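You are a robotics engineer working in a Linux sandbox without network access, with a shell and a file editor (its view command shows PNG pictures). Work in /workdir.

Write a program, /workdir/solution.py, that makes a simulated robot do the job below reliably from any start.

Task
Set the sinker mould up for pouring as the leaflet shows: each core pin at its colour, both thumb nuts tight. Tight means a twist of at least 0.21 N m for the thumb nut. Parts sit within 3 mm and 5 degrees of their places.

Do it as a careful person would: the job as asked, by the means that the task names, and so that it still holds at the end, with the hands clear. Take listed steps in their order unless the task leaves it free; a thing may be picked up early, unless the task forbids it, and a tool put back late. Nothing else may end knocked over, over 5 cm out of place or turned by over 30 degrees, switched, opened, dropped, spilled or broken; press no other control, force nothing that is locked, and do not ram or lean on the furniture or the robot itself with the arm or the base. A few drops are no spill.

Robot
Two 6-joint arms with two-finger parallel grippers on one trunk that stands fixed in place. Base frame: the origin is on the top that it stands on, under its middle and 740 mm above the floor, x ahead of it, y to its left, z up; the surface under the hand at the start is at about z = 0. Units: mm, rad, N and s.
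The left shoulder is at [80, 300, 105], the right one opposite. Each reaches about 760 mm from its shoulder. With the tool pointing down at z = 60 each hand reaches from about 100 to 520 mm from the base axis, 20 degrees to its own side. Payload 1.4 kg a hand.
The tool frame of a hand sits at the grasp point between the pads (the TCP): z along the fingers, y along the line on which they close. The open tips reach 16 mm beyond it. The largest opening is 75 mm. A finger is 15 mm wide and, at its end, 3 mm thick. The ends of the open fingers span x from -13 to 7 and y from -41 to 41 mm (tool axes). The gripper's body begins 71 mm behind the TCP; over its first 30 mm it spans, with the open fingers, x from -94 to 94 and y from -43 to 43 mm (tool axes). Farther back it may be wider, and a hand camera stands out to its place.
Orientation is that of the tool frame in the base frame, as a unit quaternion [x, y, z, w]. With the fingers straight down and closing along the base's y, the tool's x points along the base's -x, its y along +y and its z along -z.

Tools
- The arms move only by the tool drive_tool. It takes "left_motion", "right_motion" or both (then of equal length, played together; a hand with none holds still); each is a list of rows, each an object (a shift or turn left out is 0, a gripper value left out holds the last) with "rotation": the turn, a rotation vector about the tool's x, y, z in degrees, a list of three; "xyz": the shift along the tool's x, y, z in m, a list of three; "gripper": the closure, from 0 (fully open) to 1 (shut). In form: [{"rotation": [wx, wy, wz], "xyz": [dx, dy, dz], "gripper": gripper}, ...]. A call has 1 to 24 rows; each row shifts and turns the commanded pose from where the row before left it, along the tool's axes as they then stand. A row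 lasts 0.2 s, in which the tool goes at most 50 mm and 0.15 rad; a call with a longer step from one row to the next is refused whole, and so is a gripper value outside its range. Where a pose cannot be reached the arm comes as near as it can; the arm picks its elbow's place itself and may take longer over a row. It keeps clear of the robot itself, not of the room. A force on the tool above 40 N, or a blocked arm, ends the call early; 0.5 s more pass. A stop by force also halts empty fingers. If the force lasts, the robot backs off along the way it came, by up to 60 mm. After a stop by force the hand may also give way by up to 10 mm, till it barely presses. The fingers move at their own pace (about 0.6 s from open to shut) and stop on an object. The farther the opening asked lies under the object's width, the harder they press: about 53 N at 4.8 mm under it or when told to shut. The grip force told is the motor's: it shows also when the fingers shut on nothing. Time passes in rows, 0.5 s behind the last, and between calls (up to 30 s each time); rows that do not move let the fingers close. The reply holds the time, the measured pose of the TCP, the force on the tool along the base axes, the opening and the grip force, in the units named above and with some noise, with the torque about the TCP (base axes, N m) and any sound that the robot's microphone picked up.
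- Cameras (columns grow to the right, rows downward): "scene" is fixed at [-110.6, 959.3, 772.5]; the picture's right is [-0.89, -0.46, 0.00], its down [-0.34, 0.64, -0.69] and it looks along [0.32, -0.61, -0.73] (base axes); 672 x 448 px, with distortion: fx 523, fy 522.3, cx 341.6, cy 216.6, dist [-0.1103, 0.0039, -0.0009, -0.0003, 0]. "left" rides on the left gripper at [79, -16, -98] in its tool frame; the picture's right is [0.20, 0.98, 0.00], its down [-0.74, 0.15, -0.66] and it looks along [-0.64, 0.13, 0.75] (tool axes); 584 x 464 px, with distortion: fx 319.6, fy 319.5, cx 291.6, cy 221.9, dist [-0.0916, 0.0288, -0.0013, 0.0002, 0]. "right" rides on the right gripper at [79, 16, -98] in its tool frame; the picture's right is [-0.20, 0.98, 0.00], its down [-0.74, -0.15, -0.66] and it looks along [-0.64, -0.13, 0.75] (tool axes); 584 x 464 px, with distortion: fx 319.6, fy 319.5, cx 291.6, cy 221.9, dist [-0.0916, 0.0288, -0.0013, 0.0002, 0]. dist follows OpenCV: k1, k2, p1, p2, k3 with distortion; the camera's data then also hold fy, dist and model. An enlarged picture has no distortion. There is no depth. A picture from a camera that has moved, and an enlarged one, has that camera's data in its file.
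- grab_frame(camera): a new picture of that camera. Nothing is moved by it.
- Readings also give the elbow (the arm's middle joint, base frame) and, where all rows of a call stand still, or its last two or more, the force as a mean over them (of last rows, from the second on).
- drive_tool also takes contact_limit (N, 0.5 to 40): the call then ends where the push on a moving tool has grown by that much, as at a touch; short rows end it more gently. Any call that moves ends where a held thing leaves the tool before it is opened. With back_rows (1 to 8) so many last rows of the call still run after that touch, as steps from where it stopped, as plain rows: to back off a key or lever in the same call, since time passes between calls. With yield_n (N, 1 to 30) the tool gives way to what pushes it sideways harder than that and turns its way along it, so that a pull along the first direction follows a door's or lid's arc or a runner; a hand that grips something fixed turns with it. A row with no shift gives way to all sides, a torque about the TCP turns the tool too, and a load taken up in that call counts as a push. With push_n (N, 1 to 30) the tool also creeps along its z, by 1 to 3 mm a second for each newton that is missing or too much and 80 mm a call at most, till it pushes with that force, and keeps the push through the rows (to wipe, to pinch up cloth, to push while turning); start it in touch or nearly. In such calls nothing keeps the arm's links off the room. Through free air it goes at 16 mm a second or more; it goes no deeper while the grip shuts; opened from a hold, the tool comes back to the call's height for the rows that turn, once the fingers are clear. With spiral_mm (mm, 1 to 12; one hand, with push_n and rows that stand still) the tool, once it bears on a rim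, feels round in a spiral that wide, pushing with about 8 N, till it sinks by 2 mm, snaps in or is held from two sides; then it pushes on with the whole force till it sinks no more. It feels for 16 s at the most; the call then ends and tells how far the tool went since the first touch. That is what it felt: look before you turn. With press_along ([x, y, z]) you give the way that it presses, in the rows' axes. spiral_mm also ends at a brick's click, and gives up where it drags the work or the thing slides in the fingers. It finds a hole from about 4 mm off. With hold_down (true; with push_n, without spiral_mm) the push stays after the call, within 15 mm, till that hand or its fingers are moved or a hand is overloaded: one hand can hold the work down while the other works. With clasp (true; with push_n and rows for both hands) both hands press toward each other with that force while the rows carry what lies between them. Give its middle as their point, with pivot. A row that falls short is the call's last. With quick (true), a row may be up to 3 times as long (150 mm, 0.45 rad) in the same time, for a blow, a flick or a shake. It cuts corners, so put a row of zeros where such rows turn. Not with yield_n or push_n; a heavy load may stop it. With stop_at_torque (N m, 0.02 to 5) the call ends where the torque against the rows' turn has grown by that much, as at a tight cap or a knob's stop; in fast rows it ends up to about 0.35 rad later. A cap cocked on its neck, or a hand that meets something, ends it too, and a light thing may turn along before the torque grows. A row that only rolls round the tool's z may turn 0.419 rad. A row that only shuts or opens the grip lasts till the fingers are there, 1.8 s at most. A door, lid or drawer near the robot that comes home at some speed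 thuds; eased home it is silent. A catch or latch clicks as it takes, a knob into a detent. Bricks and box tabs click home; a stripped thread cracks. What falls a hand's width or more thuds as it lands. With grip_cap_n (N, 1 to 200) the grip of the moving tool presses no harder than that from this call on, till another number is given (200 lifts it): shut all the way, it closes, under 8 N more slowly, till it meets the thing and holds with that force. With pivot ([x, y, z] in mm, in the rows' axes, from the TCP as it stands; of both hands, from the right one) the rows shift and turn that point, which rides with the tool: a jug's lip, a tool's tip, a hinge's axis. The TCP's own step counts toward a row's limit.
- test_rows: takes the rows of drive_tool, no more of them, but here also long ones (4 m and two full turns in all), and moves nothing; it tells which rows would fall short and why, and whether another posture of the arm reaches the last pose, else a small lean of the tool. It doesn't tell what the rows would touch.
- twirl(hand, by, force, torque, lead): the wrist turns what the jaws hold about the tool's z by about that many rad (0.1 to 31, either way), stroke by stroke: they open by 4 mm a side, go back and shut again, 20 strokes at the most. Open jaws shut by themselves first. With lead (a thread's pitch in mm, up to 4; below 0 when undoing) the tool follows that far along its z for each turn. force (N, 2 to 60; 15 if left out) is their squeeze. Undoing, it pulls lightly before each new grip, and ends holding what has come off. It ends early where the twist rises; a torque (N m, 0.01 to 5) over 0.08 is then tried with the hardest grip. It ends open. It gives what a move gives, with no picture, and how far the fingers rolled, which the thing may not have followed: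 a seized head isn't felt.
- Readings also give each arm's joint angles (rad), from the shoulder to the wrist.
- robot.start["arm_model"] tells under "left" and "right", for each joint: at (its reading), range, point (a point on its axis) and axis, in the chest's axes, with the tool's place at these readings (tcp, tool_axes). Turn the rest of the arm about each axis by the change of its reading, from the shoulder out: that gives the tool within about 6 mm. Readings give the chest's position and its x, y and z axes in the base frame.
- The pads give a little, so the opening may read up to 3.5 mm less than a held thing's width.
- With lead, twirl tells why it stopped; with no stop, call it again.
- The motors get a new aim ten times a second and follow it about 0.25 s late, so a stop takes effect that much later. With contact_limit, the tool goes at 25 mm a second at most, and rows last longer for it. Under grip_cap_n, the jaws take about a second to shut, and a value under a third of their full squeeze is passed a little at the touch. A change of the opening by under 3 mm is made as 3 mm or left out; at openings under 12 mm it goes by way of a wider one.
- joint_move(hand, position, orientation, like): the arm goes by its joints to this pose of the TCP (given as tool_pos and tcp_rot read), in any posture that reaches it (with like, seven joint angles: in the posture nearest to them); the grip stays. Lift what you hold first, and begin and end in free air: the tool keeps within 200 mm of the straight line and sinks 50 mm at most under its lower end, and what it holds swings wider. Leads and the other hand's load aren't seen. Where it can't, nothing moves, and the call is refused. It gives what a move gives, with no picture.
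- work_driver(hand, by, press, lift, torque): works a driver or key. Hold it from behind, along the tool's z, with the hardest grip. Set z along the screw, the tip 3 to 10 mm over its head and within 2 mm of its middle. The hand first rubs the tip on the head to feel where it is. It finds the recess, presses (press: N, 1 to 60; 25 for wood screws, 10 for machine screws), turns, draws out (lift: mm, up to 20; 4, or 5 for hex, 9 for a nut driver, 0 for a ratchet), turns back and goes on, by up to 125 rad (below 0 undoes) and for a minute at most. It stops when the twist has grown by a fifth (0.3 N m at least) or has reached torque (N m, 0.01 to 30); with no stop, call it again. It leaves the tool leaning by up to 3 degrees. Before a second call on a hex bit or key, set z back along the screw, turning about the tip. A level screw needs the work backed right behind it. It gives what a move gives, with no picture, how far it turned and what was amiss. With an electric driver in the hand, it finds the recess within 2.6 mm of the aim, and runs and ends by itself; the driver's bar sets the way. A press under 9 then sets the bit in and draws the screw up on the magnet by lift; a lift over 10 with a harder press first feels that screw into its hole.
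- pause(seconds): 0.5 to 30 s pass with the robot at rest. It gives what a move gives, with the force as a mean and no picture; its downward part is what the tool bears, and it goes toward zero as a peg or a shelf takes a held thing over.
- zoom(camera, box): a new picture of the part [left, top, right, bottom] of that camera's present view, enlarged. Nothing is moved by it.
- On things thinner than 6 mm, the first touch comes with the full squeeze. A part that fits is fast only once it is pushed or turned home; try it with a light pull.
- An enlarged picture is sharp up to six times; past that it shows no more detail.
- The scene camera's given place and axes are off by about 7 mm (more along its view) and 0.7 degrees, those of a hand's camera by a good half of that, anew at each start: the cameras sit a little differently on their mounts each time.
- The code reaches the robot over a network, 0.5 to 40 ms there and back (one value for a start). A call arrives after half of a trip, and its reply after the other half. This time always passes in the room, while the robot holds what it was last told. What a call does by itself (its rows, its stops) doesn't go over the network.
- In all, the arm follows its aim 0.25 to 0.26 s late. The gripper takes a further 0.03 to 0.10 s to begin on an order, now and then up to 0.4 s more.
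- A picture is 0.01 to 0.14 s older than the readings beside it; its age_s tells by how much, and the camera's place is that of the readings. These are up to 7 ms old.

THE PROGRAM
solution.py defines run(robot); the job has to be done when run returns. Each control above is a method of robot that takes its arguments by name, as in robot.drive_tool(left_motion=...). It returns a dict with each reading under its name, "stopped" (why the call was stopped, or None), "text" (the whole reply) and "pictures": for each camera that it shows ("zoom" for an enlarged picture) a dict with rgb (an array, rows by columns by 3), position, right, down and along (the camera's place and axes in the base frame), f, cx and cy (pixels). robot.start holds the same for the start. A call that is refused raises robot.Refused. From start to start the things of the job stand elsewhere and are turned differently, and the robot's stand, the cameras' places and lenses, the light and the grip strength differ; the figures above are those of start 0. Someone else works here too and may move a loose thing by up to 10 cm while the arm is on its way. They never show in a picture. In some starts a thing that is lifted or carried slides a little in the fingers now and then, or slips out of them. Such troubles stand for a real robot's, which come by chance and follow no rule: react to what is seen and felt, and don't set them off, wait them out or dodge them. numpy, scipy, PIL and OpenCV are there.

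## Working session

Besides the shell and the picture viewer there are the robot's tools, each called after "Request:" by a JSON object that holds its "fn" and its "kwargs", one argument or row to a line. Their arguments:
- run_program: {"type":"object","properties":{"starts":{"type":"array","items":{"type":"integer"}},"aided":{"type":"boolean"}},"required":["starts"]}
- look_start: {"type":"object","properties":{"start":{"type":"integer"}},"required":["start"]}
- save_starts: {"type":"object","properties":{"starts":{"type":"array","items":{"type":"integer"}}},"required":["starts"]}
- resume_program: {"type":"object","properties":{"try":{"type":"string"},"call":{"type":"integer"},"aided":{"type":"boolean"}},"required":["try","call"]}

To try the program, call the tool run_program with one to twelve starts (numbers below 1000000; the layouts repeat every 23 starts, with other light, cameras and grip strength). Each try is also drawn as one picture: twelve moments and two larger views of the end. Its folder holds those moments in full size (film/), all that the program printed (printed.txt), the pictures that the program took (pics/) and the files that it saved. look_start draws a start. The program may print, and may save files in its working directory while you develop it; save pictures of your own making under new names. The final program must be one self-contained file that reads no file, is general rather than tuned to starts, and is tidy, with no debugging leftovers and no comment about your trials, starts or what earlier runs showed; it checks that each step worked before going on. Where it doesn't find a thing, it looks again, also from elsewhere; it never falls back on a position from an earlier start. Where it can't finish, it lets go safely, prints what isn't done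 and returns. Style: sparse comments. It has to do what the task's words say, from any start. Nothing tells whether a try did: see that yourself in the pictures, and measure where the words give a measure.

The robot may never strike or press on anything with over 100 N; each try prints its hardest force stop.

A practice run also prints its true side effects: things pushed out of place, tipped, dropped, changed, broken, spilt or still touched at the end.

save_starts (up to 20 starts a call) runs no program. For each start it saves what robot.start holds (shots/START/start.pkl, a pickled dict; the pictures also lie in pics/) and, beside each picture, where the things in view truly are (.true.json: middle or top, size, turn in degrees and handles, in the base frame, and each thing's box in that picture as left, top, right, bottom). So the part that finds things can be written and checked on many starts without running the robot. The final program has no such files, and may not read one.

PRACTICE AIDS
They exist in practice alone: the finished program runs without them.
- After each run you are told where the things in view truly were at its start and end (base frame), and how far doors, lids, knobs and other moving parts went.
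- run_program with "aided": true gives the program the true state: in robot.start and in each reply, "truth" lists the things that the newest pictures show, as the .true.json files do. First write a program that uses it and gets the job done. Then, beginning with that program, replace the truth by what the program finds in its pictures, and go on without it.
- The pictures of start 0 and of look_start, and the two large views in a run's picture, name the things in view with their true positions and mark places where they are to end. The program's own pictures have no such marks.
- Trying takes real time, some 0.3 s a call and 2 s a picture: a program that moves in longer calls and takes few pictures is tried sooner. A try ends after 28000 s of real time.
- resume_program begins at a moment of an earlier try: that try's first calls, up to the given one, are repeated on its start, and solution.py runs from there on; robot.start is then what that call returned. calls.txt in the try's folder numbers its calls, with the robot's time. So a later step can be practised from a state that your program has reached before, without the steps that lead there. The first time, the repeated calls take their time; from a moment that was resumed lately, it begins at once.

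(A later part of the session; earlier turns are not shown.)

```bash
cd /workdir && cat src/70_work.py
```

```text
# ---------------------------------------------------------------- handling parts

def pinch(arm):
    return np.array([0, 0, TIP - arm.load.kind.bite])


def toe(arm):
    """The point of the load that meets the mould, in the tool frame."""
    return apply(arm.hold, (0, 0, 30 if arm.load.name in COLOURS else -arm.load.kind.rest))


def holding(arm):
    return arm.load is not None and -4 < arm.width - arm.load.kind.width < 2


def pinched(thing, hold):
    """A part's pose in the tool frame once the pads have centred and squared it."""
    R, middle = hold[:3, :3], apply(hold, (0, 0, thing.kind.hold))
    if thing.name == 'top':
        R = rot(np.cross(R[:, 1], (0, np.sign(R[1, 1]), 0))) @ R
    else:
        R = rot(np.cross(R[:, 2], unit(R[:, 2] * (1, 0, 1)))) @ R
    return pose(R, middle * (1, 0, 1)) @ shift(0, 0, -thing.kind.hold)


class Carrier(Scout):
    """Finds, picks up, carries and puts down parts."""

    def __init__(self, robot):
        super().__init__(robot)
        self.shunned = []

    def work_area(self):
        return np.exp(-norm((SPOTS - apply(self.mould.T, (-50, -20, 0))) / (330, 380, 1)) ** 4)

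    def lose(self, thing):
        """Forgets where a part was, and looks for it round there."""
        self.world.things.remove(thing)
        self.search(np.exp(-(norm(SPOTS - thing.at * (1, 1, 0)) / 140) ** 4), [thing.name], 3)

    def look_for(self, name):
        self.search(self.work_area(), [name], 7)
        if not self.world.loose(name):
            for arm in self.arms:
                with suppress(Trouble):
                    self.calibrate(arm)
            self.search(self.work_area() ** 0.25, [name], 9)
        if not self.world.loose(name):
            raise Trouble(f'no {name} is to be seen')

    def choose(self, slots):
        """The easiest part to take to one of these places: the part, the place and the plan."""
        pairs = [(thing, slot) for slot in slots for thing in self.world.loose(slot.name)]
        pairs = [pair for pair in pairs if pair[0].score > 0.6] or pairs
        for slack in SLACKS:
            planners = [Planner(self, thing, self.mould.T @ slot.T, slack, self.shunned) for thing, slot in pairs]
            plans = [planner.direct(planner.thing.T) for planner in planners]
            for i, planner in enumerate(planners):
                least = min(plan.cost for plan in plans)
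                if least > 9 and (plan := planner.by_stop(least)).room:
                    plans[i] = plan
            plan, pair = min(zip(plans, pairs), key=lambda option: option[0].cost)
            if plan.room:
                return *pair, plan
        self.lose(pairs[0][0])
        raise Trouble(f'there is no way to take the {pairs[0][0].name}')

    def approach(self, slots):
        """Brings an open hand over a part for one of these places, and sees that it is there."""
        for _ in range(8):
            for name in {slot.name for slot in slots}:
                if not self.world.loose(name):
                    self.look_for(name)
            thing, slot, plan = self.choose(slots)
            arm = plan.room.arm
            if arm not in self.ready:
                self.calibrate(arm)
                continue
            self.rest(self.other(arm))
            self.shunned.append(plan.pick)
            self.go(arm, above(arm, plan.pick, 45), opening(thing.name), plan.room.slack)
            self.shunned.pop()
            if self.still_there(thing, plan, 20):
                arm.settle(shift(0, 0, 17) @ plan.pick, plan.hold[:3, 3], 1.2)
                if self.still_there(thing, plan, 6):
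                    return thing, slot, plan
        raise Trouble(f'the {slots[0].name} is not where it was seen')

    def still_there(self, thing, plan, reach):
        """Looks at the part under the hand and fits the plan to it; tells whether that still holds."""
        arm = plan.room.arm
        seen = self.examine(arm.name, thing, reach)
        if seen.score < seen.kind.plain:
            self.rise(arm, 30)
            self.lose(thing)
            return False
        thing.T, thing.score = seen.T, max(thing.score, seen.score)
        planned, width = plan.pick, opening(thing.name)
        plan.pick = min((T @ inv(plan.hold) for T in alike(thing.name, thing.T)),
                        key=lambda tool: rows_between(planned, tool))
        off = between(planned, plan.pick)
        return (norm(off[:3]) < reach and norm(off[3:]) < 0.3 and strain(arm, plan.pick) < np.inf
                and crowding(plan.room, plan.pick, width) < crowding(plan.room, planned, width) + 2)

    def rise(self, arm, lift):
        tool = arm.tool()
        arm.follow([above(arm, tool, z) for z in np.linspace(0, lift, 6)[1:]], 0.22)

    def pick(self, thing, plan):
        arm = plan.room.arm
        self.shunned.append(plan.pick)
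        if arm.glide(plan.pick, (0, 0, TIP - thing.kind.bite), 0.1)[2] > 3:
            raise Trouble(f'the fingers do not get down to the {thing.name}')
        arm.grip(0, grip_cap_n=7)
        arm.grip(0, grip_cap_n=200)
        arm.load, arm.hold = thing, pinched(thing, inv(arm.tool()) @ thing.T)
        self.see_load(arm, lifted=False)
        self.shunned.pop()
        self.rise(arm, 45)

    def see_load(self, arm, lifted=True):
        """Measures how the part sits in the fingers; once lifted, it may have slid."""
        thing, tool = arm.load, arm.tool()
        if not holding(arm):
            raise Trouble(f'the {thing.name} is not in the fingers')
        thing.T = tool @ arm.hold
        view = self.eyes.close(arm.name, thing.span, 10)
        ways = freedoms(tool @ shift(*pinch(arm)), thing.at)

        def look(play, reach):
            return locate(view, thing.name, thing.T, (ways * play) @ (ways * play).T, reach)
        seen = look((3, 1, 0.5, 0.008, 0.01, 0.012), 4)
        if lifted:
            slid = look((1.5, 0.3, 4, 0.008, 0.1, 0.012), 8)
            if norm(seen.at - thing.at) > 0.7 or slid.score > seen.score + 0.08:
                seen = slid
        if seen.score > 0.35:
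            thing.T, arm.hold = seen.T, inv(tool) @ seen.T
        return seen

    def hover(self, arm, goal, lift):
        """Carries the load to over its goal; gives the goal turned as the hand holds it."""
        thing = arm.load
        for slack in SLACKS:
            _, tool = best_tool(self.room(arm, slack=slack), thing.name, shift(0, 0, 2) @ goal, arm.hold,
                                thing.kind.width + 8)
            if tool is not None:
                self.go(arm, above(arm, tool, lift + 15), slack=slack)
                arm.follow([above(arm, tool, lift - 2)], 0.25)
                return shift(0, 0, -2) @ tool @ arm.hold
        raise Trouble(f'there is no way to set the {thing.name} down')

    def let_go(self, arm):
        thing, arm.load = arm.load, None
        thing.T = arm.tool() @ arm.hold
        arm.relax()
        arm.grip(thing.kind.width + 9)

    def lay_down(self, arm, place):
        thing = arm.load
        place = self.hover(arm, place, 15)
        self.see_load(arm)
        tool = place @ inv(arm.hold)
        arm.settle(shift(0, 0, 5) @ tool, arm.hold[:3, 3], 1.5)
        arm.glide(tool, arm.hold[:3, 3], 0.05, 0.015, 1.5)
        self.let_go(arm)
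        thing.T = place
        self.rise(arm, 45)

    def fetch(self, slots):
        """Picks up a part in a grasp that can take it to one of these places."""
        for _ in range(4):
            thing, slot, plan = self.approach(slots)
            self.pick(thing, plan)
            if plan.stop is None:
                return plan.room.arm, slot
            self.lay_down(plan.room.arm, plan.stop)
        raise Trouble(f'the {thing.name} cannot be brought round')

    def free_hands(self):
        """After a mishap: puts down what is held, and lifts the hands off the work."""
        for arm in self.arms:
            with suppress(Trouble, self.robot.Refused):
                arm.call('pause', seconds=1.)
                arm.jump(arm.q)
                thing = arm.load
                if holding(arm):
                    self.rise(arm, max(10, 105 - arm.tool()[2, 3]))
                    room = self.room(arm)
                    for place in free_places(self.world, room, thing, arm.tool()[:3, 3]):
                        if best_tool(room, thing.name, place, arm.hold, opening(thing.name), 9)[0] < 9:
                            self.lay_down(arm, place)
                            break
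                elif thing or arm.tool()[2, 3] < 100:
                    arm.load = None
                    arm.grip(min(OPEN, arm.width + 8))
                    self.rise(arm, 45)
                    if thing:
                        thing.T = arm.tool() @ arm.hold
                        self.lose(thing)
```

```bash
cd /workdir && cat src/00_geom.py src/10_shapes.py
```

```text
"""Sets the sinker mould up: dowels, core pins, top half, spacers, thumb nuts.

Lengths are in mm, angles in rad; poses are 4 x 4 matrices in the base frame.
"""
from contextlib import suppress
from copy import copy
from dataclasses import dataclass
from functools import cache, partial
from itertools import islice, permutations, product

import cv2
import numpy as np
from scipy import ndimage
from scipy.spatial.transform import Rotation


class Trouble(Exception):
    """A step did not work."""


# ---------------------------------------------------------------- geometry

def rot(v):
    return cv2.Rodrigues(np.array(v, float))[0]


def rotvec(R):
    return Rotation.from_matrix(R).as_rotvec()


def rx(a):
    return rot((a, 0, 0))


def ry(a):
    return rot((0, a, 0))


def rz(a):
    return rot((0, 0, a))


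def pose(R=None, p=(0, 0, 0)):
    T = np.eye(4)
    if R is not None:
        T[:3, :3] = R
    T[:3, 3] = p
    return T


def shift(x, y, z):
    return pose(None, (x, y, z))


def inv(T):
    return pose(T[:3, :3].T, -T[:3, :3].T @ T[:3, 3])


def apply(T, points):
    return np.asarray(points, float) @ T[:3, :3].T + T[:3, 3]


def nudge(d):
    return pose(rot(d[3:]), d[:3])


def moved(T, d):
    """T shifted and turned about its own origin, along the base axes."""
    return pose(rot(d[3:]) @ T[:3, :3], T[:3, 3] + d[:3])


def between(A, B):
    """The d for which moved(A, d) is B."""
    return np.r_[B[:3, 3] - A[:3, 3], rotvec(B[:3, :3] @ A[:3, :3].T)]


def norm(v):
    return np.linalg.norm(v, axis=-1)


def unit(v):
    return v / np.maximum(norm(v), 1e-9)[..., None]


def angle(a, b):
    return float(np.arccos(np.clip(unit(a) @ unit(b), -1, 1)))


def heading(v):
    return float(np.arctan2(v[1], v[0]))


def lying(axis, centre):
    """A pose with z along the axis and y level."""
    z = unit(np.array(axis, float))
    y = unit(np.cross(UP, z))
    return pose(np.column_stack([np.cross(y, z), y, z]), centre)


UP = np.array([0., 0., 1.])
DOWN = np.diag([-1., 1., -1.])
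SIDES = {'left': 1, 'right': -1}
JOINT_LOW = np.array([-2.583, -1.535, 0.035, -1.535, 0.035, -2.059])
JOINT_HIGH = np.array([3.019, 2.059, 3.054, 1.535, 3.106, 2.059])
UPPER_ARM, FOREARM, WRIST, HAND = 264., (-60., 0., 245.), 74.1, (44., 0., 166.2)
OPEN = 75.
TIP = 15.5


def links(side, q):
    """The frames of the six links and the tool, from the foot of the arm."""
    steps = [pose(rz(-side * q[0]), (0, 0, 105)), pose(ry(q[1]), (20, 0, 0)),
             pose(ry(q[2]), (0, 0, UPPER_ARM)), pose(ry(q[3]), FOREARM),
             pose(rx(side * (np.pi / 2 - q[4])), (0, 0, WRIST)), pose(rz(-side * q[5])),
             shift(*HAND)]
    for i in range(1, 7):
        steps[i] = steps[i - 1] @ steps[i]
    return steps


def solve_joints(side, T):
    """Joint angles, elbow up, for a tool pose seen from the foot of the arm; or None."""
    wrist = T[:3, 3] - T[:3, :3] @ HAND - (0, 0, 105)
    swing = heading(wrist)
    R = rz(-swing) @ T[:3, :3]
    lean = -np.arcsin(np.clip(R[1, 2], -1, 1))
    pitch = np.arctan2(R[0, 2], R[2, 2]) % (2 * np.pi)
    roll = heading((rx(-lean) @ ry(-pitch) @ R)[:, 0])
    out = norm(wrist[:2]) - 20 - WRIST * np.sin(pitch)
    up = wrist[2] - WRIST * np.cos(pitch)
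    a, b = UPPER_ARM, norm(FOREARM)
    cos_bend = (out * out + up * up - a * a - b * b) / (2 * a * b)
    if abs(cos_bend) > 0.97:
        return None
    bend = np.arccos(cos_bend)
    shoulder = np.arctan2(out, up) - np.arctan2(b * np.sin(bend), a + b * cos_bend)
    elbow = bend - np.arctan2(FOREARM[0], FOREARM[2])
    return np.array([-side * swing, shoulder, elbow, pitch - shoulder - elbow,
                     np.pi / 2 - side * lean, -side * roll])


# ---------------------------------------------------------------- shapes
# A shape gives, for an eye in its own frame, rows of (point, direction) on the edges it shows.
# The mould's frame: on the table under the block, x from 10 g to 30 g, y away from the marks.

HOLES = [(-54., 13.), (54., 13.)]
STUDS = [(-72., -6.), (72., -6.)]
GROOVES = [-33., 0., 33.]
PARTING, STUD_TOP = 26., 69.
COLOURS = ('red', 'yellow', 'blue')


def line(a, b, n):
    a, b = np.array(a, float), np.array(b, float)
    along = (np.arange(n)[:, None] + 1) / (n + 1)
    return np.hstack([a + along * (b - a), np.tile(unit(b - a), (n, 1))])


def ring(r, z, n, at=(0, 0)):
    a = np.arange(n) * 2 * np.pi / n
    c, s = np.cos(a), np.sin(a)
    return np.column_stack([at[0] + r * c, at[1] + r * s, z + 0 * a, -s, c, 0 * a])


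def frame(x0, x1, y0, y1, z, gap):
    corners = np.array([(x0, y0, z), (x1, y0, z), (x1, y1, z), (x0, y1, z), (x0, y0, z)])
    return np.vstack([line(a, b, max(2, int(norm(b - a) / gap)))
                      for a, b in zip(corners, corners[1:])])


def faces_eye(E, eye):
    return (eye[0] - E[:, 0]) * E[:, 4] > (eye[1] - E[:, 1]) * E[:, 3]


def flanks(r, z0, z1, n, eye, at=(0, 0)):
    to_eye = eye[:2] - at
    half = np.arccos(min(1., r / max(norm(to_eye), 1e-6)))
    spots = [at + r * np.array([np.cos(a), np.sin(a)])
             for a in (heading(to_eye) - half, heading(to_eye) + half)]
    return np.vstack([line((*p, z0), (*p, z1), n) for p in spots])


def slab(outline, z_low, eye):
    """The silhouette of an upright prism, from the outline of its top."""
    E = outline.copy()
    E[faces_eye(E, eye), 2] = z_low
    return E


def not_behind(E, eye, boxes):
    ray = eye - E[:, :3] + 1e-9
    shown = np.ones(len(E), bool)
    for low, high in boxes:
        a, b = (np.add(low, 0.4) - E[:, :3]) / ray, (np.add(high, -0.4) - E[:, :3]) / ray
        enter, leave = np.minimum(a, b).max(1), np.maximum(a, b).min(1)
        shown &= (leave < enter) | (leave < 0)
    return E[shown]


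def turned(profile, rims, bore=0., n=36):
    """The shape of a round part, from its (radius, z) profile and the corners that show."""
    r, z = np.array(profile, float).T
    rings = [ring(r[i], z[i], n if r[i] > 3 else 10) for i in rims] + ([ring(bore, z[-1], n)] if bore else [])
    walls = [i for i in range(len(r) - 1) if r[i] == r[i + 1]]
    steps = np.array([0.4, 1, 2, 4, 7, 11, 16])[:, None, None]

    def shape(eye):
        E = np.vstack(rings + [flanks(r[i], z[i], z[i + 1], int((z[i + 1] - z[i]) ** 0.75), eye)
                               for i in walls])
        way = E[:, :3] + steps * unit(eye - E[:, :3])
        inside = norm(way[..., :2]) < np.interp(way[..., 2], z, r, 0, 0) - 0.03
        return E[~inside.any(0)]
    return shape


PLATE = frame(-99.8, 99.8, -74.8, 34.9, 7.1, 5)
MARKS = np.vstack([frame(x - 9.05, x + 9.05, -73.45, -65.35, 8.35, 2.6) for x in GROOVES])
BOLTS = np.vstack([ring(5.25, 12.8, 10, (x, -60)) for x in (-88, 88)])
RAIL = frame(-49.8, 49.8, -55.9, -40.3, 18.7, 7)
BLOCK = np.vstack([frame(-86, 86, -27.05, 27.05, PARTING, 4)]
                  + [ring(5.15, PARTING, 16, at) for at in HOLES])
TOP_RIM = frame(-86, 86, -27, 27, 8, 4)
TOP_HOLES = np.vstack([ring(5.5, 8, 20, at) for at in HOLES] + [ring(4.8, 8, 20, at) for at in STUDS])
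TOP_FACE = np.vstack([TOP_RIM, TOP_HOLES] + [ring(7., 8, 14, (x, 0)) for x in GROOVES])
PIN_BOARD = frame(-109.7, 109.7, -56.7, 56.7, 7.5, 6)
RACKS = np.vstack([frame(60, 96, -44, 44, 20, 5)] + [ring(5.5, 20, 30, (78, y)) for y in (-22, 22)]
                  + [frame(-22.5, -12.5, y - 12.5, y + 12.5, 13, 4) for y in (-44, 0, 44)])
PEG_BOARD = frame(-112.2, 112.2, -39.7, 39.7, 9.5, 5)


def stud_edges(at, z_low, eye):
    crown = ring(3.9, STUD_TOP - 1, 20, at)
    return np.vstack([flanks(3.9, z_low, STUD_TOP - 2, 10, eye, at), crown[~faces_eye(crown, eye)]])


def open_mould(eye):
    E = [slab(PLATE, 1.1, eye), MARKS, BOLTS, RAIL, BLOCK] + [stud_edges(s, 28, eye) for s in STUDS]
    return not_behind(np.vstack(E), eye, [((-86, -27, 8), (86, 27, 26)),
                                          ((-49, -55, 8), (49, -41, 18.5))])


def shut_mould(eye):
    E = [slab(PLATE, 1.1, eye), MARKS, BOLTS, TOP_FACE + (0, 0, 34, 0, 0, 0)]
    E += [stud_edges(s, 44, eye) for s in STUDS]
    return not_behind(np.vstack(E), eye, [((-86, -27, 8), (86, 27, 42))]
                      + [((x - 7, -63, 19), (x + 7, -27, 33)) for x in GROOVES])


dowel_head = turned([(5, 0), (5, 12.7), (3.8, 14)], (1, 2), n=24)


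def pin_board(eye):
    return np.vstack([slab(PIN_BOARD, 0.5, eye), RACKS])


def peg_board(eye):
    """The board of the float kit beside the mould, with its stem, belly and antenna."""
    return np.vstack([slab(PEG_BOARD, 0.5, eye), flanks(2.5, 45, 160, 18, eye, (-82, 0)),
                      ring(22.7, 58, 24, (-2, 0)), flanks(5, 12, 55, 8, eye, (78, 0))])


def solid(x0, x1, y0, y1, z0, z1, corner=0.):
    """An upright box with rounded corners: centre, half sizes, corner radius."""
    low, high = np.array([x0, y0, z0], float), np.array([x1, y1, z1], float)
    return np.r_[(low + high) / 2, (high - low) / 2, corner]


def post(r, z0, z1, at=(0, 0)):
    return solid(at[0] - r, at[0] + r, at[1] - r, at[1] + r, z0, z1, r)


@dataclass
class Kind:
    shape: object
    solids: list
    count: int = 1
    outline: np.ndarray = None  # edges of its top face
    skin: np.ndarray = None     # points that show its colour
    tint: str = None
    tell: object = None         # the shape of what tells it from its likes
    plain: float = 0.45         # the least score of a sighting that counts
    rest: float = 0.            # height of its origin over what it rests on
    width: float = 0.           # between the fingers
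    hold: float = 0.            # where along its z it is pinched
    bite: float = 0.            # how far the fingertips reach past that point
    weight: float = 0.
    catches: tuple = ()         # the heights over its place at which it may catch


KINDS = {
    'mould': Kind(open_mould,
                  [solid(-100, 100, -75, 35, 0, 8), solid(-86, 86, -27, 27, 0, PARTING),
                   solid(-50, 50, -56, -40, 0, 19.5)] + [post(4, 0, STUD_TOP, at) for at in STUDS]
                  + [post(6, 0, 13, (x, -60)) for x in (-88, 88)],
                  outline=np.vstack([PLATE, MARKS]), skin=RAIL[:, :3], tint='grey'),
    'pin board': Kind(pin_board,
                      [solid(-110, 110, -57, 57, 0, 8), solid(60, 96, -44, 44, 0, 20)]
                      + [solid(-23, -12, y - 13, y + 13, 0, 13) for y in (-44, 0, 44)],
                      outline=PIN_BOARD, skin=frame(-90, 90, -40, 40, 8, 15)[:, :3], tint='dark wood',
                      plain=0.6),
    'peg board': Kind(peg_board,
                      [solid(-113, 113, -40, 40, 0, 10), solid(-100, -64, -18, 18, 0, 34),
                       post(12, 0, 165, (-82, 0)), post(26, 0, 60, (-2, 0)), post(10, 0, 68, (78, 0))],
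                      outline=PEG_BOARD, skin=frame(-100, 100, -30, 30, 10, 15)[:, :3], tint='dark wood',
                      plain=0.6),
    'stand': Kind(None, [post(51, 0, 45)]),
    'foot': Kind(None, [solid(-36, 36, -100, 100, 0, 4), post(36, 0, 140)]),
    'top': Kind(lambda eye: TOP_FACE, [solid(-86, 86, -27, 27, -8, 8)], outline=TOP_FACE,
                skin=frame(-80, 80, -22, 22, 8, 15)[:, :3], tint='grey', tell=lambda eye: TOP_HOLES,
                plain=0.55, rest=8, width=54, bite=-1, weight=3.8, catches=(43, 26, 15)),
    'dowel': Kind(turned([(3.8, -14), (5, -12.7), (5, 12.7), (3.8, 14)], (0, 1, 2, 3), n=24),
                  [post(5, -14, 14)], 2, ring(4.6, 13.5, 24), ring(2, 14, 6)[:, :3], 'grey',
                  rest=14, width=10, hold=9, bite=5, catches=(13,)),
    'spacer': Kind(turned([(9.35, -5), (9.95, -4.3), (9.95, 4.3), (9.35, 5)], (1, 2), bore=4.46),
                   [post(10, -5, 5)], 2, np.vstack([ring(9.8, 5, 36), ring(4.46, 5, 20)]),
                   ring(7, 5, 12)[:, :3], 'grey', lambda eye: ring(4.46, 5, 24),
                   rest=5, width=20, bite=2.5, catches=(27, 10)),
    'nut': Kind(turned([(9, -7.5), (9.01, -1.71), (15.15, -1.7), (15.15, 6.4), (14, 7.5)],
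                       (0, 2, 3), bore=4.3),
                [post(15.5, -7.5, 7.5)], 2, np.vstack([ring(15, 7.5, 40), ring(4.3, 7.5, 24)]),
                ring(9, 7.5, 12)[:, :3], 'yellow', lambda eye: ring(4.3, 7.5, 24),
                rest=7.5, width=30.5, hold=2.5, bite=6, catches=(17,)),
}
KINDS.update({colour: Kind(
    turned([(5, -17), (7, -15), (7, 15), (5, 17), (shaft, 17.01), (shaft, 76)], (0, 1, 2, 3, 5), n=30),
    [post(6.5, -17, 17), post(1.8, 17, 77)], skin=np.vstack([ring(5, z, 8) for z in (-12, -4, 4, 12)])[:, :3],
    tint=colour, tell=partial(flanks, shaft, 22, 75, 25), rest=6.5, width=13, bite=4, catches=(2,))
    for colour, shaft in zip(COLOURS, (1., 1.4, 1.8))})
BOARDS = ('peg board', 'pin board')
ROUND = ('dowel', 'spacer', 'nut')
PARTS = ('dowel', *COLOURS, 'top', 'spacer', 'nut')


@dataclass(eq=False)
class Thing:
    name: str
    T: np.ndarray
    score: float = 0.
    cov: np.ndarray = None
    placed: bool = False
    misses: int = 0

    @property
    def kind(self):
        return KINDS[self.name]

    @property
    def at(self):
        return self.T[:3, 3]

    @property
    def upright(self):
        return abs(self.T[2, 2]) > 0.8

    @property
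    def span(self):
        return apply(self.T, np.vstack([hull(box) for box in self.kind.solids]))


def hull(box):
    """Points that span a solid."""
    if box[6]:
        return np.vstack([ring(box[6], box[2] + z, 12, box[:2])[:, :3] for z in (-box[5], box[5])])
    return box[:3] + box[3:6] * list(product((-1, 1), repeat=3))


def beads(a, b, n, r):
    return np.column_stack([np.linspace(a, b, n), np.full(n, r)])


def carry(T, balls):
    return np.column_stack([apply(T, balls[:, :3]), balls[:, 3]])


def balls_of(kind):
    """Balls (centre, radius) that roughly fill a kind of thing."""
    balls = []
    for box in kind.solids:
        r = box[3:6].min()
        ticks = [np.linspace(r - half, half - r, 2 * int(np.ceil((half - r) / 12)) + 1) for half in box[3:6]]
        balls += [(*box[:3] + p, r) for p in product(*ticks) if not box[6] or norm(p[:2]) < box[6] - r + 0.1]
    return np.array(balls)


# A finger, from its tip back: z, the x of its slanted edge, thickness.
FINGER = np.array([(TIP, -4, 3), (-14, -30, 7), (-35, -50, 14), (-47, -70, 19), (-55, -95, 22),
                   (-75, -95, 22)])


def finger_slice(z, side, width, n=2):
    back, thick = (np.interp(-z, -FINGER[:, 0], FINGER[:, i]) for i in (1, 2))
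    return [(x, side * (width / 2 + y), z) for x in np.linspace(back, 7, n) for y in (0, thick)]


def hand_bodies(width, own_view):
    """Convex bodies that make up the hand, in the tool frame."""
    bodies = [finger_slice(a, side, width) + finger_slice(b, side, width)
              for a, b in zip(FINGER[:, 0], FINGER[1:, 0]) for side in (-1, 1)]
    bodies.append(hull(solid(-96, 10, -48, 48, -103, -71)))
    return bodies if own_view else bodies + [hull(solid(-80, 110, -40, 40, -190, -90))]


@cache
def hand_balls(width):
    balls = [(*p, r) for back, n, r in ((0, 4, 0), (4, 3, 0), (9, 3, 0), (15, 4, 1), (23, 5, 2),
                                        (33, 6, 3), (45, 6, 4), (58, 6, 5), (68, 7, 6), (83, 4, 6))
             for side in (-1, 1) for p in finger_slice(TIP - back, side, width, n)]
    balls += [(x, y, -85, 16) for x in (-80, -44, -5) for y in (-32, 0, 32)]
    balls += [(-44, 0, z, 36) for z in (-115, -145, -175)] + [(x, 0, -124, 16) for x in (10, 35, 60)]
    return np.array(balls + [(88, y, -111, 18) for y in (-18, 18)], float)


ROUGH_HAND = np.array([(0, 0, -15, 35), (-45, 0, -75, 62), (-44, 0, -150, 42), (30, 0, -115, 35),
                       (85, 0, -111, 36)], float)
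LINK_BALLS = {1: beads((0, 0, 0), (0, 0, UPPER_ARM), 8, 44),
              2: np.vstack([(0, 0, 0, 48), (-40, 0, 20, 48), beads((-60, 0, 40), FOREARM, 7, 38)]),
              3: np.array([(-25, 0, 30, 36), (-58, 0, WRIST, 40)], float)}
POLE = np.vstack([(0, 0, 50, 45), beads((-5, 0, 85), (-140, 0, 510), 16, 26)])
FOLDED = np.array([0, -0.45, 1.6, 1.4, np.pi / 2, 0])


def arm_balls(frames):
    return np.vstack([carry(frames[link], balls) for link, balls in LINK_BALLS.items()])
```

```bash
cd /workdir && cat src/20_vision.py
```

```text
# ---------------------------------------------------------------- pictures

OPPONENT = np.array([[.58, 1.1, .6], [.58, -1.1, .6], [.58, 0, -1.2]], np.float32)


def camera_pose(picture):
    axes = np.column_stack([picture['right'], picture['down'], picture['along']])
    return pose(Rotation.from_matrix(axes).as_matrix(), picture['position'])


def sample(image, uv):
    uv = np.clip(uv, -9999, 9999).astype(np.float32)
    if uv.ndim == 2:
        return sample(image, uv[None])[0]
    return cv2.remap(image, uv, None, cv2.INTER_LINEAR, borderMode=cv2.BORDER_REPLICATE)


def shades(rgb):
    """Log redness, blueness and brightness."""
    r, g, b = np.moveaxis(np.log(np.asarray(rgb, np.float32) + 8), -1, 0)
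    return np.stack([r - g, b - (r + g) / 2, (r + g + b) / 3], -1)


def has_tint(shade, tint):
    """Tests shades that are taken relative to the table's wood."""
    red, blue, bright = np.moveaxis(shade, -1, 0)
    return {'red': (red > 0.42) & (blue > -0.3),
            'yellow': (blue < -0.25) & (red > -0.22) & (red < 0.3),
            'blue': (blue > 0.8) & (red < -0.4),
            'grey': (blue > 0.13) & (red < 0.02),
            'brown': (blue < 0.13) & (blue > -0.25) & (red > -0.12) & (red < 0.35),
            'dark wood': (abs(blue) < 0.2) & (red > 0.02) & (red < 0.35) & (bright < -0.08),
            'wood': (abs(blue) < 0.13) & (abs(red) < 0.1)}[tint]


def edge_field(image, mask, blur):
    """Edge directions as doubled angles, of length near 1 on clear edges."""
    image = cv2.GaussianBlur(image, (0, 0), blur)
    gx, gy = cv2.Sobel(image, -1, 1, 0, scale=0.125), cv2.Sobel(image, -1, 0, 1, scale=0.125)
    xx, yy, xy = (np.einsum('ijk,ijk->ij', a, b) for a, b in ((gx, gx), (gy, gy), (gx, gy)))
    floor = 9 * np.median((xx + yy)[mask]) + 1 / blur ** 2 if mask.any() else 1.
    return (np.dstack([xx - yy, 2 * xy]) * (mask / (xx + yy + floor))[..., None]).astype(np.float32)


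def doubled(n):
    return np.column_stack([n[:, 0] ** 2 - n[:, 1] ** 2, 2 * n[:, 0] * n[:, 1]])


class View:
    """A picture, with the pose of its camera and a mask of what the robot leaves open."""

    def __init__(self, picture, T, camera='scene', q=None):
        self.rgb, self.T, self.camera, self.q = picture['rgb'], T, camera, q
        self.size = np.array(self.rgb.shape[1::-1])
        self.f = np.array([picture['f'], picture.get('fy', picture['f'])])
        self.centre = np.array([picture['cx'], picture['cy']])
        self.dist = np.array(picture.get('dist', np.zeros(5)), float)
        self.wood = np.zeros(3)
        self.open = np.ones(self.rgb.shape[:2], np.uint8)
        self.image = cv2.GaussianBlur(self.rgb.astype(np.float32), (0, 0), 0.7) @ OPPONENT
        self.grain = float(np.median(norm(self.image[::3, 2:] - self.image[::3, :-2]))) / 2

    @property
    def eye(self):
        return self.T[:3, 3]

    def project(self, points):
        P = (np.asarray(points, float) - self.eye) @ self.T[:3, :3]
        depth = np.maximum(P[..., 2], 1.)
        x, y = P[..., 0] / depth, P[..., 1] / depth
        k1, k2, p1, p2, k3 = self.dist
        r = np.minimum(x * x + y * y, 2.)
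        gain = 1 + r * (k1 + r * (k2 + r * k3)) + np.clip(2 * (p1 * y + p2 * x), -0.01, 0.01)
        return np.stack([x * gain + p2 * r, y * gain + p1 * r], -1) * self.f + self.centre

    def ray(self, uv):
        K = np.array([[self.f[0], 0, self.centre[0]], [0, self.f[1], self.centre[1]], [0, 0, 1]])
        flat = cv2.undistortPoints(np.array(uv, float).reshape(1, 1, 2), K, self.dist)
        return self.T[:3, :3] @ unit(np.append(flat, 1))

    def at_height(self, uv, z):
        ray = self.ray(uv)
        return self.eye + ray * (z - self.eye[2]) / min(ray[2], -0.02)

    def scale(self, points):
        """Pixels to the mm at these points."""
        return self.f[0] / np.maximum((points - self.eye) @ self.T[:3, 2], 1.)

    def shows(self, uv, border=3):
        shown = np.all((uv > border) & (uv < self.size - 1 - border), -1)
        u, v = uv[shown].astype(int).T
        shown[shown] = self.open[v, u] > 0
        return shown

    def steep(self, points):
        return unit(self.eye - points)[..., 2] > 0.42

    def sees(self, points):
        return self.shows(self.project(points), 12) & self.steep(points)

    def copy(self):
        twin = copy(self)
        twin.open = self.open.copy()
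        return twin

    def paint(self, mask, points, margin, value):
        """Fills in the convex body that these points span."""
        points = points[(points - self.eye) @ self.T[:3, 2] > 10]
        if len(points) > 1:
            outline = cv2.convexHull(np.clip(self.project(points), -2e4, 2e4).astype(np.int32))
            cv2.fillConvexPoly(mask, outline, value)
            rim = int(2 * margin * np.median(self.scale(points)))
            cv2.polylines(mask, [outline], True, value, int(np.clip(rim, 1, 600)))

    def hide(self, points, margin):
        self.paint(self.open, points, margin, 0)

    def shade_map(self):
        return shades(cv2.GaussianBlur(self.rgb, (0, 0), 1.2)) - self.wood.astype(np.float32)

    def shade(self, points):
        uv = self.project(points)
        shown = self.shows(uv)
        return shades(np.median(sample(self.rgb, uv[shown] if shown.any() else uv), 0)) - self.wood

    def blobs(self, tint, z, smallest, largest):
        """Centre and long axis, at height z, of each patch of that tint and area."""
        mask = has_tint(self.shade_map(), tint)
        n, labels, stats, centres = cv2.connectedComponentsWithStats(mask * self.open)
        for i in range(1, n):
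            if stats[i, 4] < 12:
                continue
            centre = self.at_height(centres[i], z)
            if smallest < stats[i, 4] / self.scale(centre) ** 2 < largest:
                spread = np.cov(np.nonzero(labels == i)[::-1])
                yield centre, self.at_height(centres[i] + np.linalg.eigh(spread)[1][:, 1], z) - centre

    def trace(self, shape, T):
        """Points on the edges of a shape, with their pixels and the normals there."""
        E = shape(apply(inv(T), self.eye))
        uv = self.project(apply(T, E[:, :3]))
        along = unit(self.project(apply(T, E[:, :3] + 0.1 * E[:, 3:])) - uv)
        return E[:, :3], uv, along[:, ::-1] * (1, -1)

    def edges_near(self, uv, normal, reach):
        """Offsets and strengths (0 to 1) of the edges that cross each normal."""
        steps = np.arange(-np.ceil(reach) - 2, np.ceil(reach) + 2.1, 0.5)
        spots = uv[:, None] + steps[:, None] * normal[:, None]
        along = (normal[:, ::-1] * (1, -1))[:, None]
        profile = sum(sample(self.image, spots + k * along) for k in (-1.6, 0, 1.6)) / 3
        slope = norm(profile[:, 4:] - profile[:, :-4]) / 2
        a, b, c = slope[:, :-2], slope[:, 1:-1], slope[:, 2:]
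        peak = (b >= a) & (b > c)
        offset = steps[3:-3] + peak * 0.25 * (a - c) / np.minimum(a - 2 * b + c, -1e-6)
        return offset, peak * b * b / (b * b + (1.6 * self.grain + 0.6) ** 2)


def fit(view, shape, T, expected, doubt, reach):
    """Draws a shape onto the picture's edges. Gives its pose, a score and its covariance."""
    prior = np.linalg.inv(doubt)
    scale = view.scale(T[:3, 3])
    sharp = max(0.6, 0.13 * scale)
    for span in np.geomspace(max(reach, 3 * sharp), 3 * sharp, 3):
        points, uv, normal = view.trace(shape, T)
        shown = view.shows(uv)
        if shown.sum() < 12:
            return expected, 0., doubt
        points, uv, normal = points[shown], uv[shown], normal[shown]
        offsets, strengths = view.edges_near(uv, normal, span)
        P = apply(T, points)
        slide = np.column_stack([((view.project(P + d) - uv) * normal).sum(1) * 100
                                 for d in np.eye(3) * 0.01])
        J = np.hstack([slide, np.cross(P - T[:3, 3], slide)])
        rows = np.arange(len(uv))
        for width in np.geomspace(span / 1.5, span / 3, 3):
            gaps = offsets - ((view.project(apply(T, points)) - uv) * normal).sum(1)[:, None]
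            weights = strengths * np.exp(-0.5 * (gaps / width) ** 2)
            best = weights.argmax(1)
            weighted = J.T * weights[rows, best] / sharp ** 2
            cov = np.linalg.inv(weighted @ J + prior)
            T = moved(T, cov @ (weighted @ gaps[rows, best] - prior @ between(expected, T)))
    return T, weights[rows, best].sum() / max(len(rows), 0.4 * len(shown)), cov


def clarity(view, shape, T):
    """How well the picture's edges bear out what it shows of a shape."""
    _, uv, normal = view.trace(shape, T)
    shown = view.shows(uv)
    if shown.sum() < 6:
        return 0.3
    sharp = max(0.9, 0.25 * view.scale(T[:3, 3]))
    offsets, strengths = view.edges_near(uv[shown], normal[shown], 2 * sharp)
    return (strengths * np.exp(-0.5 * (offsets / sharp) ** 2)).max(1).mean()


def spread(level, height, tilt, turn):
    return np.diag(np.square([level, level, height, tilt, tilt, turn]))


def locate(view, name, T, doubt, reach, turns=(0.,), shape=None):
    """Finds a thing within reach of the pose T."""
    shape, tell = shape or KINDS[name].shape, KINDS[name].tell
    scale = view.scale(T[:3, 3])
    step = max(1., reach * scale / 22, 0.3 * scale)
    field = edge_field(view.image, view.open > 0, max(1., 0.6 * step))
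    ticks = np.arange(0, reach * scale + step, step)
    shifts = np.array(list(product(np.r_[-ticks[:0:-1], ticks], repeat=2)), np.float32)
    middle = view.project(T[:3, 3])
    guesses = []
    for turn in turns:
        guess = moved(T, (0, 0, 0, 0, 0, turn))
        _, uv, normal = view.trace(shape, guess)
        spots = np.clip(uv, -9999, 9999).astype(np.float32)[:, None] + shifts
        match = np.einsum('ijk,ik->j', cv2.remap(field, spots, None, cv2.INTER_NEAREST),
                          doubled(normal))
        for _ in range(3):
            i = match.argmax()
            swing = rot(np.cross(view.ray(middle), view.ray(middle + shifts[i])))
            guesses.append((match[i], pose(swing, view.eye - swing @ view.eye) @ guess))
            match[norm(shifts - shifts[i]) < 2.5 * step] = -np.inf
    guesses.sort(key=lambda g: -g[0])
    fits = [Thing(name, *fit(view, shape, g, T, doubt, 3 * step)) for _, g in guesses[:5]]
    for thing in fits if tell else ():
        thing.score = np.sqrt(thing.score * clarity(view, tell, thing.T))
    return max(fits, key=lambda thing: thing.score)


def outlines(view, name, area, cell, turns, least):
    """Poses at which the top face of a kind of thing matches the picture, best first."""
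    kind = KINDS[name]
    z = kind.rest + kind.outline[:, 2].mean()
    shown = area[view.shows(view.project(area + z * UP), 0)]
    if len(shown) < 4:
        return []
    low, high = shown.min(0) - 30, shown.max(0) + 30
    x, y = np.meshgrid(np.arange(low[0], high[0], cell), np.arange(low[1], high[1], cell))
    uv = view.project(np.dstack([x, y, z + 0 * x]))
    smooth = cv2.GaussianBlur(view.image, (0, 0), max(0.3, 0.4 * cell * np.median(view.scale(shown))))
    field = edge_field(sample(smooth, uv), view.shows(uv), 1.)
    half = int(norm(kind.outline[:, :2]).max() / cell) + 2
    scores = []
    for turn in turns:
        u, v, _ = np.round(kind.outline[:, :3] @ rz(turn).T / cell + half).astype(int).T
        kernel = np.zeros((2 * half + 1, 2 * half + 1, 2), np.float32)
        np.add.at(kernel, (v, u), -doubled(kind.outline[:, 3:] @ rz(turn).T) / len(u))
        scores.append(sum(cv2.filter2D(field[..., i], -1, kernel[..., i],
                                       borderType=cv2.BORDER_CONSTANT) for i in (0, 1)))
    best, which = np.max(scores, 0), np.argmax(scores, 0)
    peaks = np.argwhere((best > least) & (best == ndimage.maximum_filter(best, 9)))
    return [pose(rz(turns[which[i, j]]), (x[i, j], y[i, j], kind.rest))
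            for i, j in sorted(peaks, key=lambda p: -best[p[0], p[1]])[:150]]


def looks_right(view, name, T):
    kind = KINDS[name]
    on_side = name == 'dowel' and abs(T[2, 2]) < 0.5
    skin = line((-5, 0, -12), (-5, 0, 12), 6)[:, :3] if on_side else kind.skin
    return bool(has_tint(view.shade(apply(T, skin)), kind.tint))


def on_table(view, name, T):
    """Whether wood shows round a thing, unlike round the drawings on a leaflet."""
    reach = KINDS[name].solids[0][3:6].max() + 15
    uv = view.project(ring(reach, 0, 40, T[:2, 3])[:, :3])
    wood = has_tint(shades(sample(view.rgb, uv)) - view.wood, 'brown')[view.shows(uv)]
    return wood.sum() > 0.3 * len(wood)


def find_large(view, name, area):
    """The best match for a board, the mould or its top half; or None."""
    whole = 2 * np.pi if name == 'mould' else np.pi
    guesses = [T for T in outlines(view, name, area, 3., np.arange(0, whole, 0.05), 0.15)
               if looks_right(view, name, T) and on_table(view, name, T)][:7]
    if name != 'mould':
        guesses += [T @ pose(rz(np.pi)) for T in guesses]
    found = [locate(view, name, T, spread(20, 3, 0.015, 0.1), 8, (-0.03, 0, 0.03)) for T in guesses]
    return max(found, key=lambda thing: thing.score, default=None)


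def find_small(view, area):
    """Dowels, core pins, spacers and nuts."""
    found = []
    for name in ROUND:
        found += [locate(view, name, T, spread(10, 0.5, 0.01, 0.01), 2)
                  for T in outlines(view, name, area, 0.8, [0.], 0.35)[:12] if looks_right(view, name, T)]
    for colour in COLOURS:
        for centre, axis in view.blobs(colour, 6.5, 150, 900):
            found += [locate(view, colour, lying(way * unit(axis) + slope * UP, centre),
                             spread(10, 1, 0.04, 0.3), 5, np.arange(-0.4, 0.41, 0.04))
                      for way in (-1, 1) for slope in (0, 0.14)]
    for centre, axis in view.blobs('grey', 8, 50, 450):
        found.append(locate(view, 'dowel', lying(axis, centre - 3 * UP), spread(10, 0.5, 0.01, 0.3),
                            8, np.arange(-0.6, 0.61, 0.12)))
    return [thing for thing in found if looks_right(view, thing.name, thing.T)]
```

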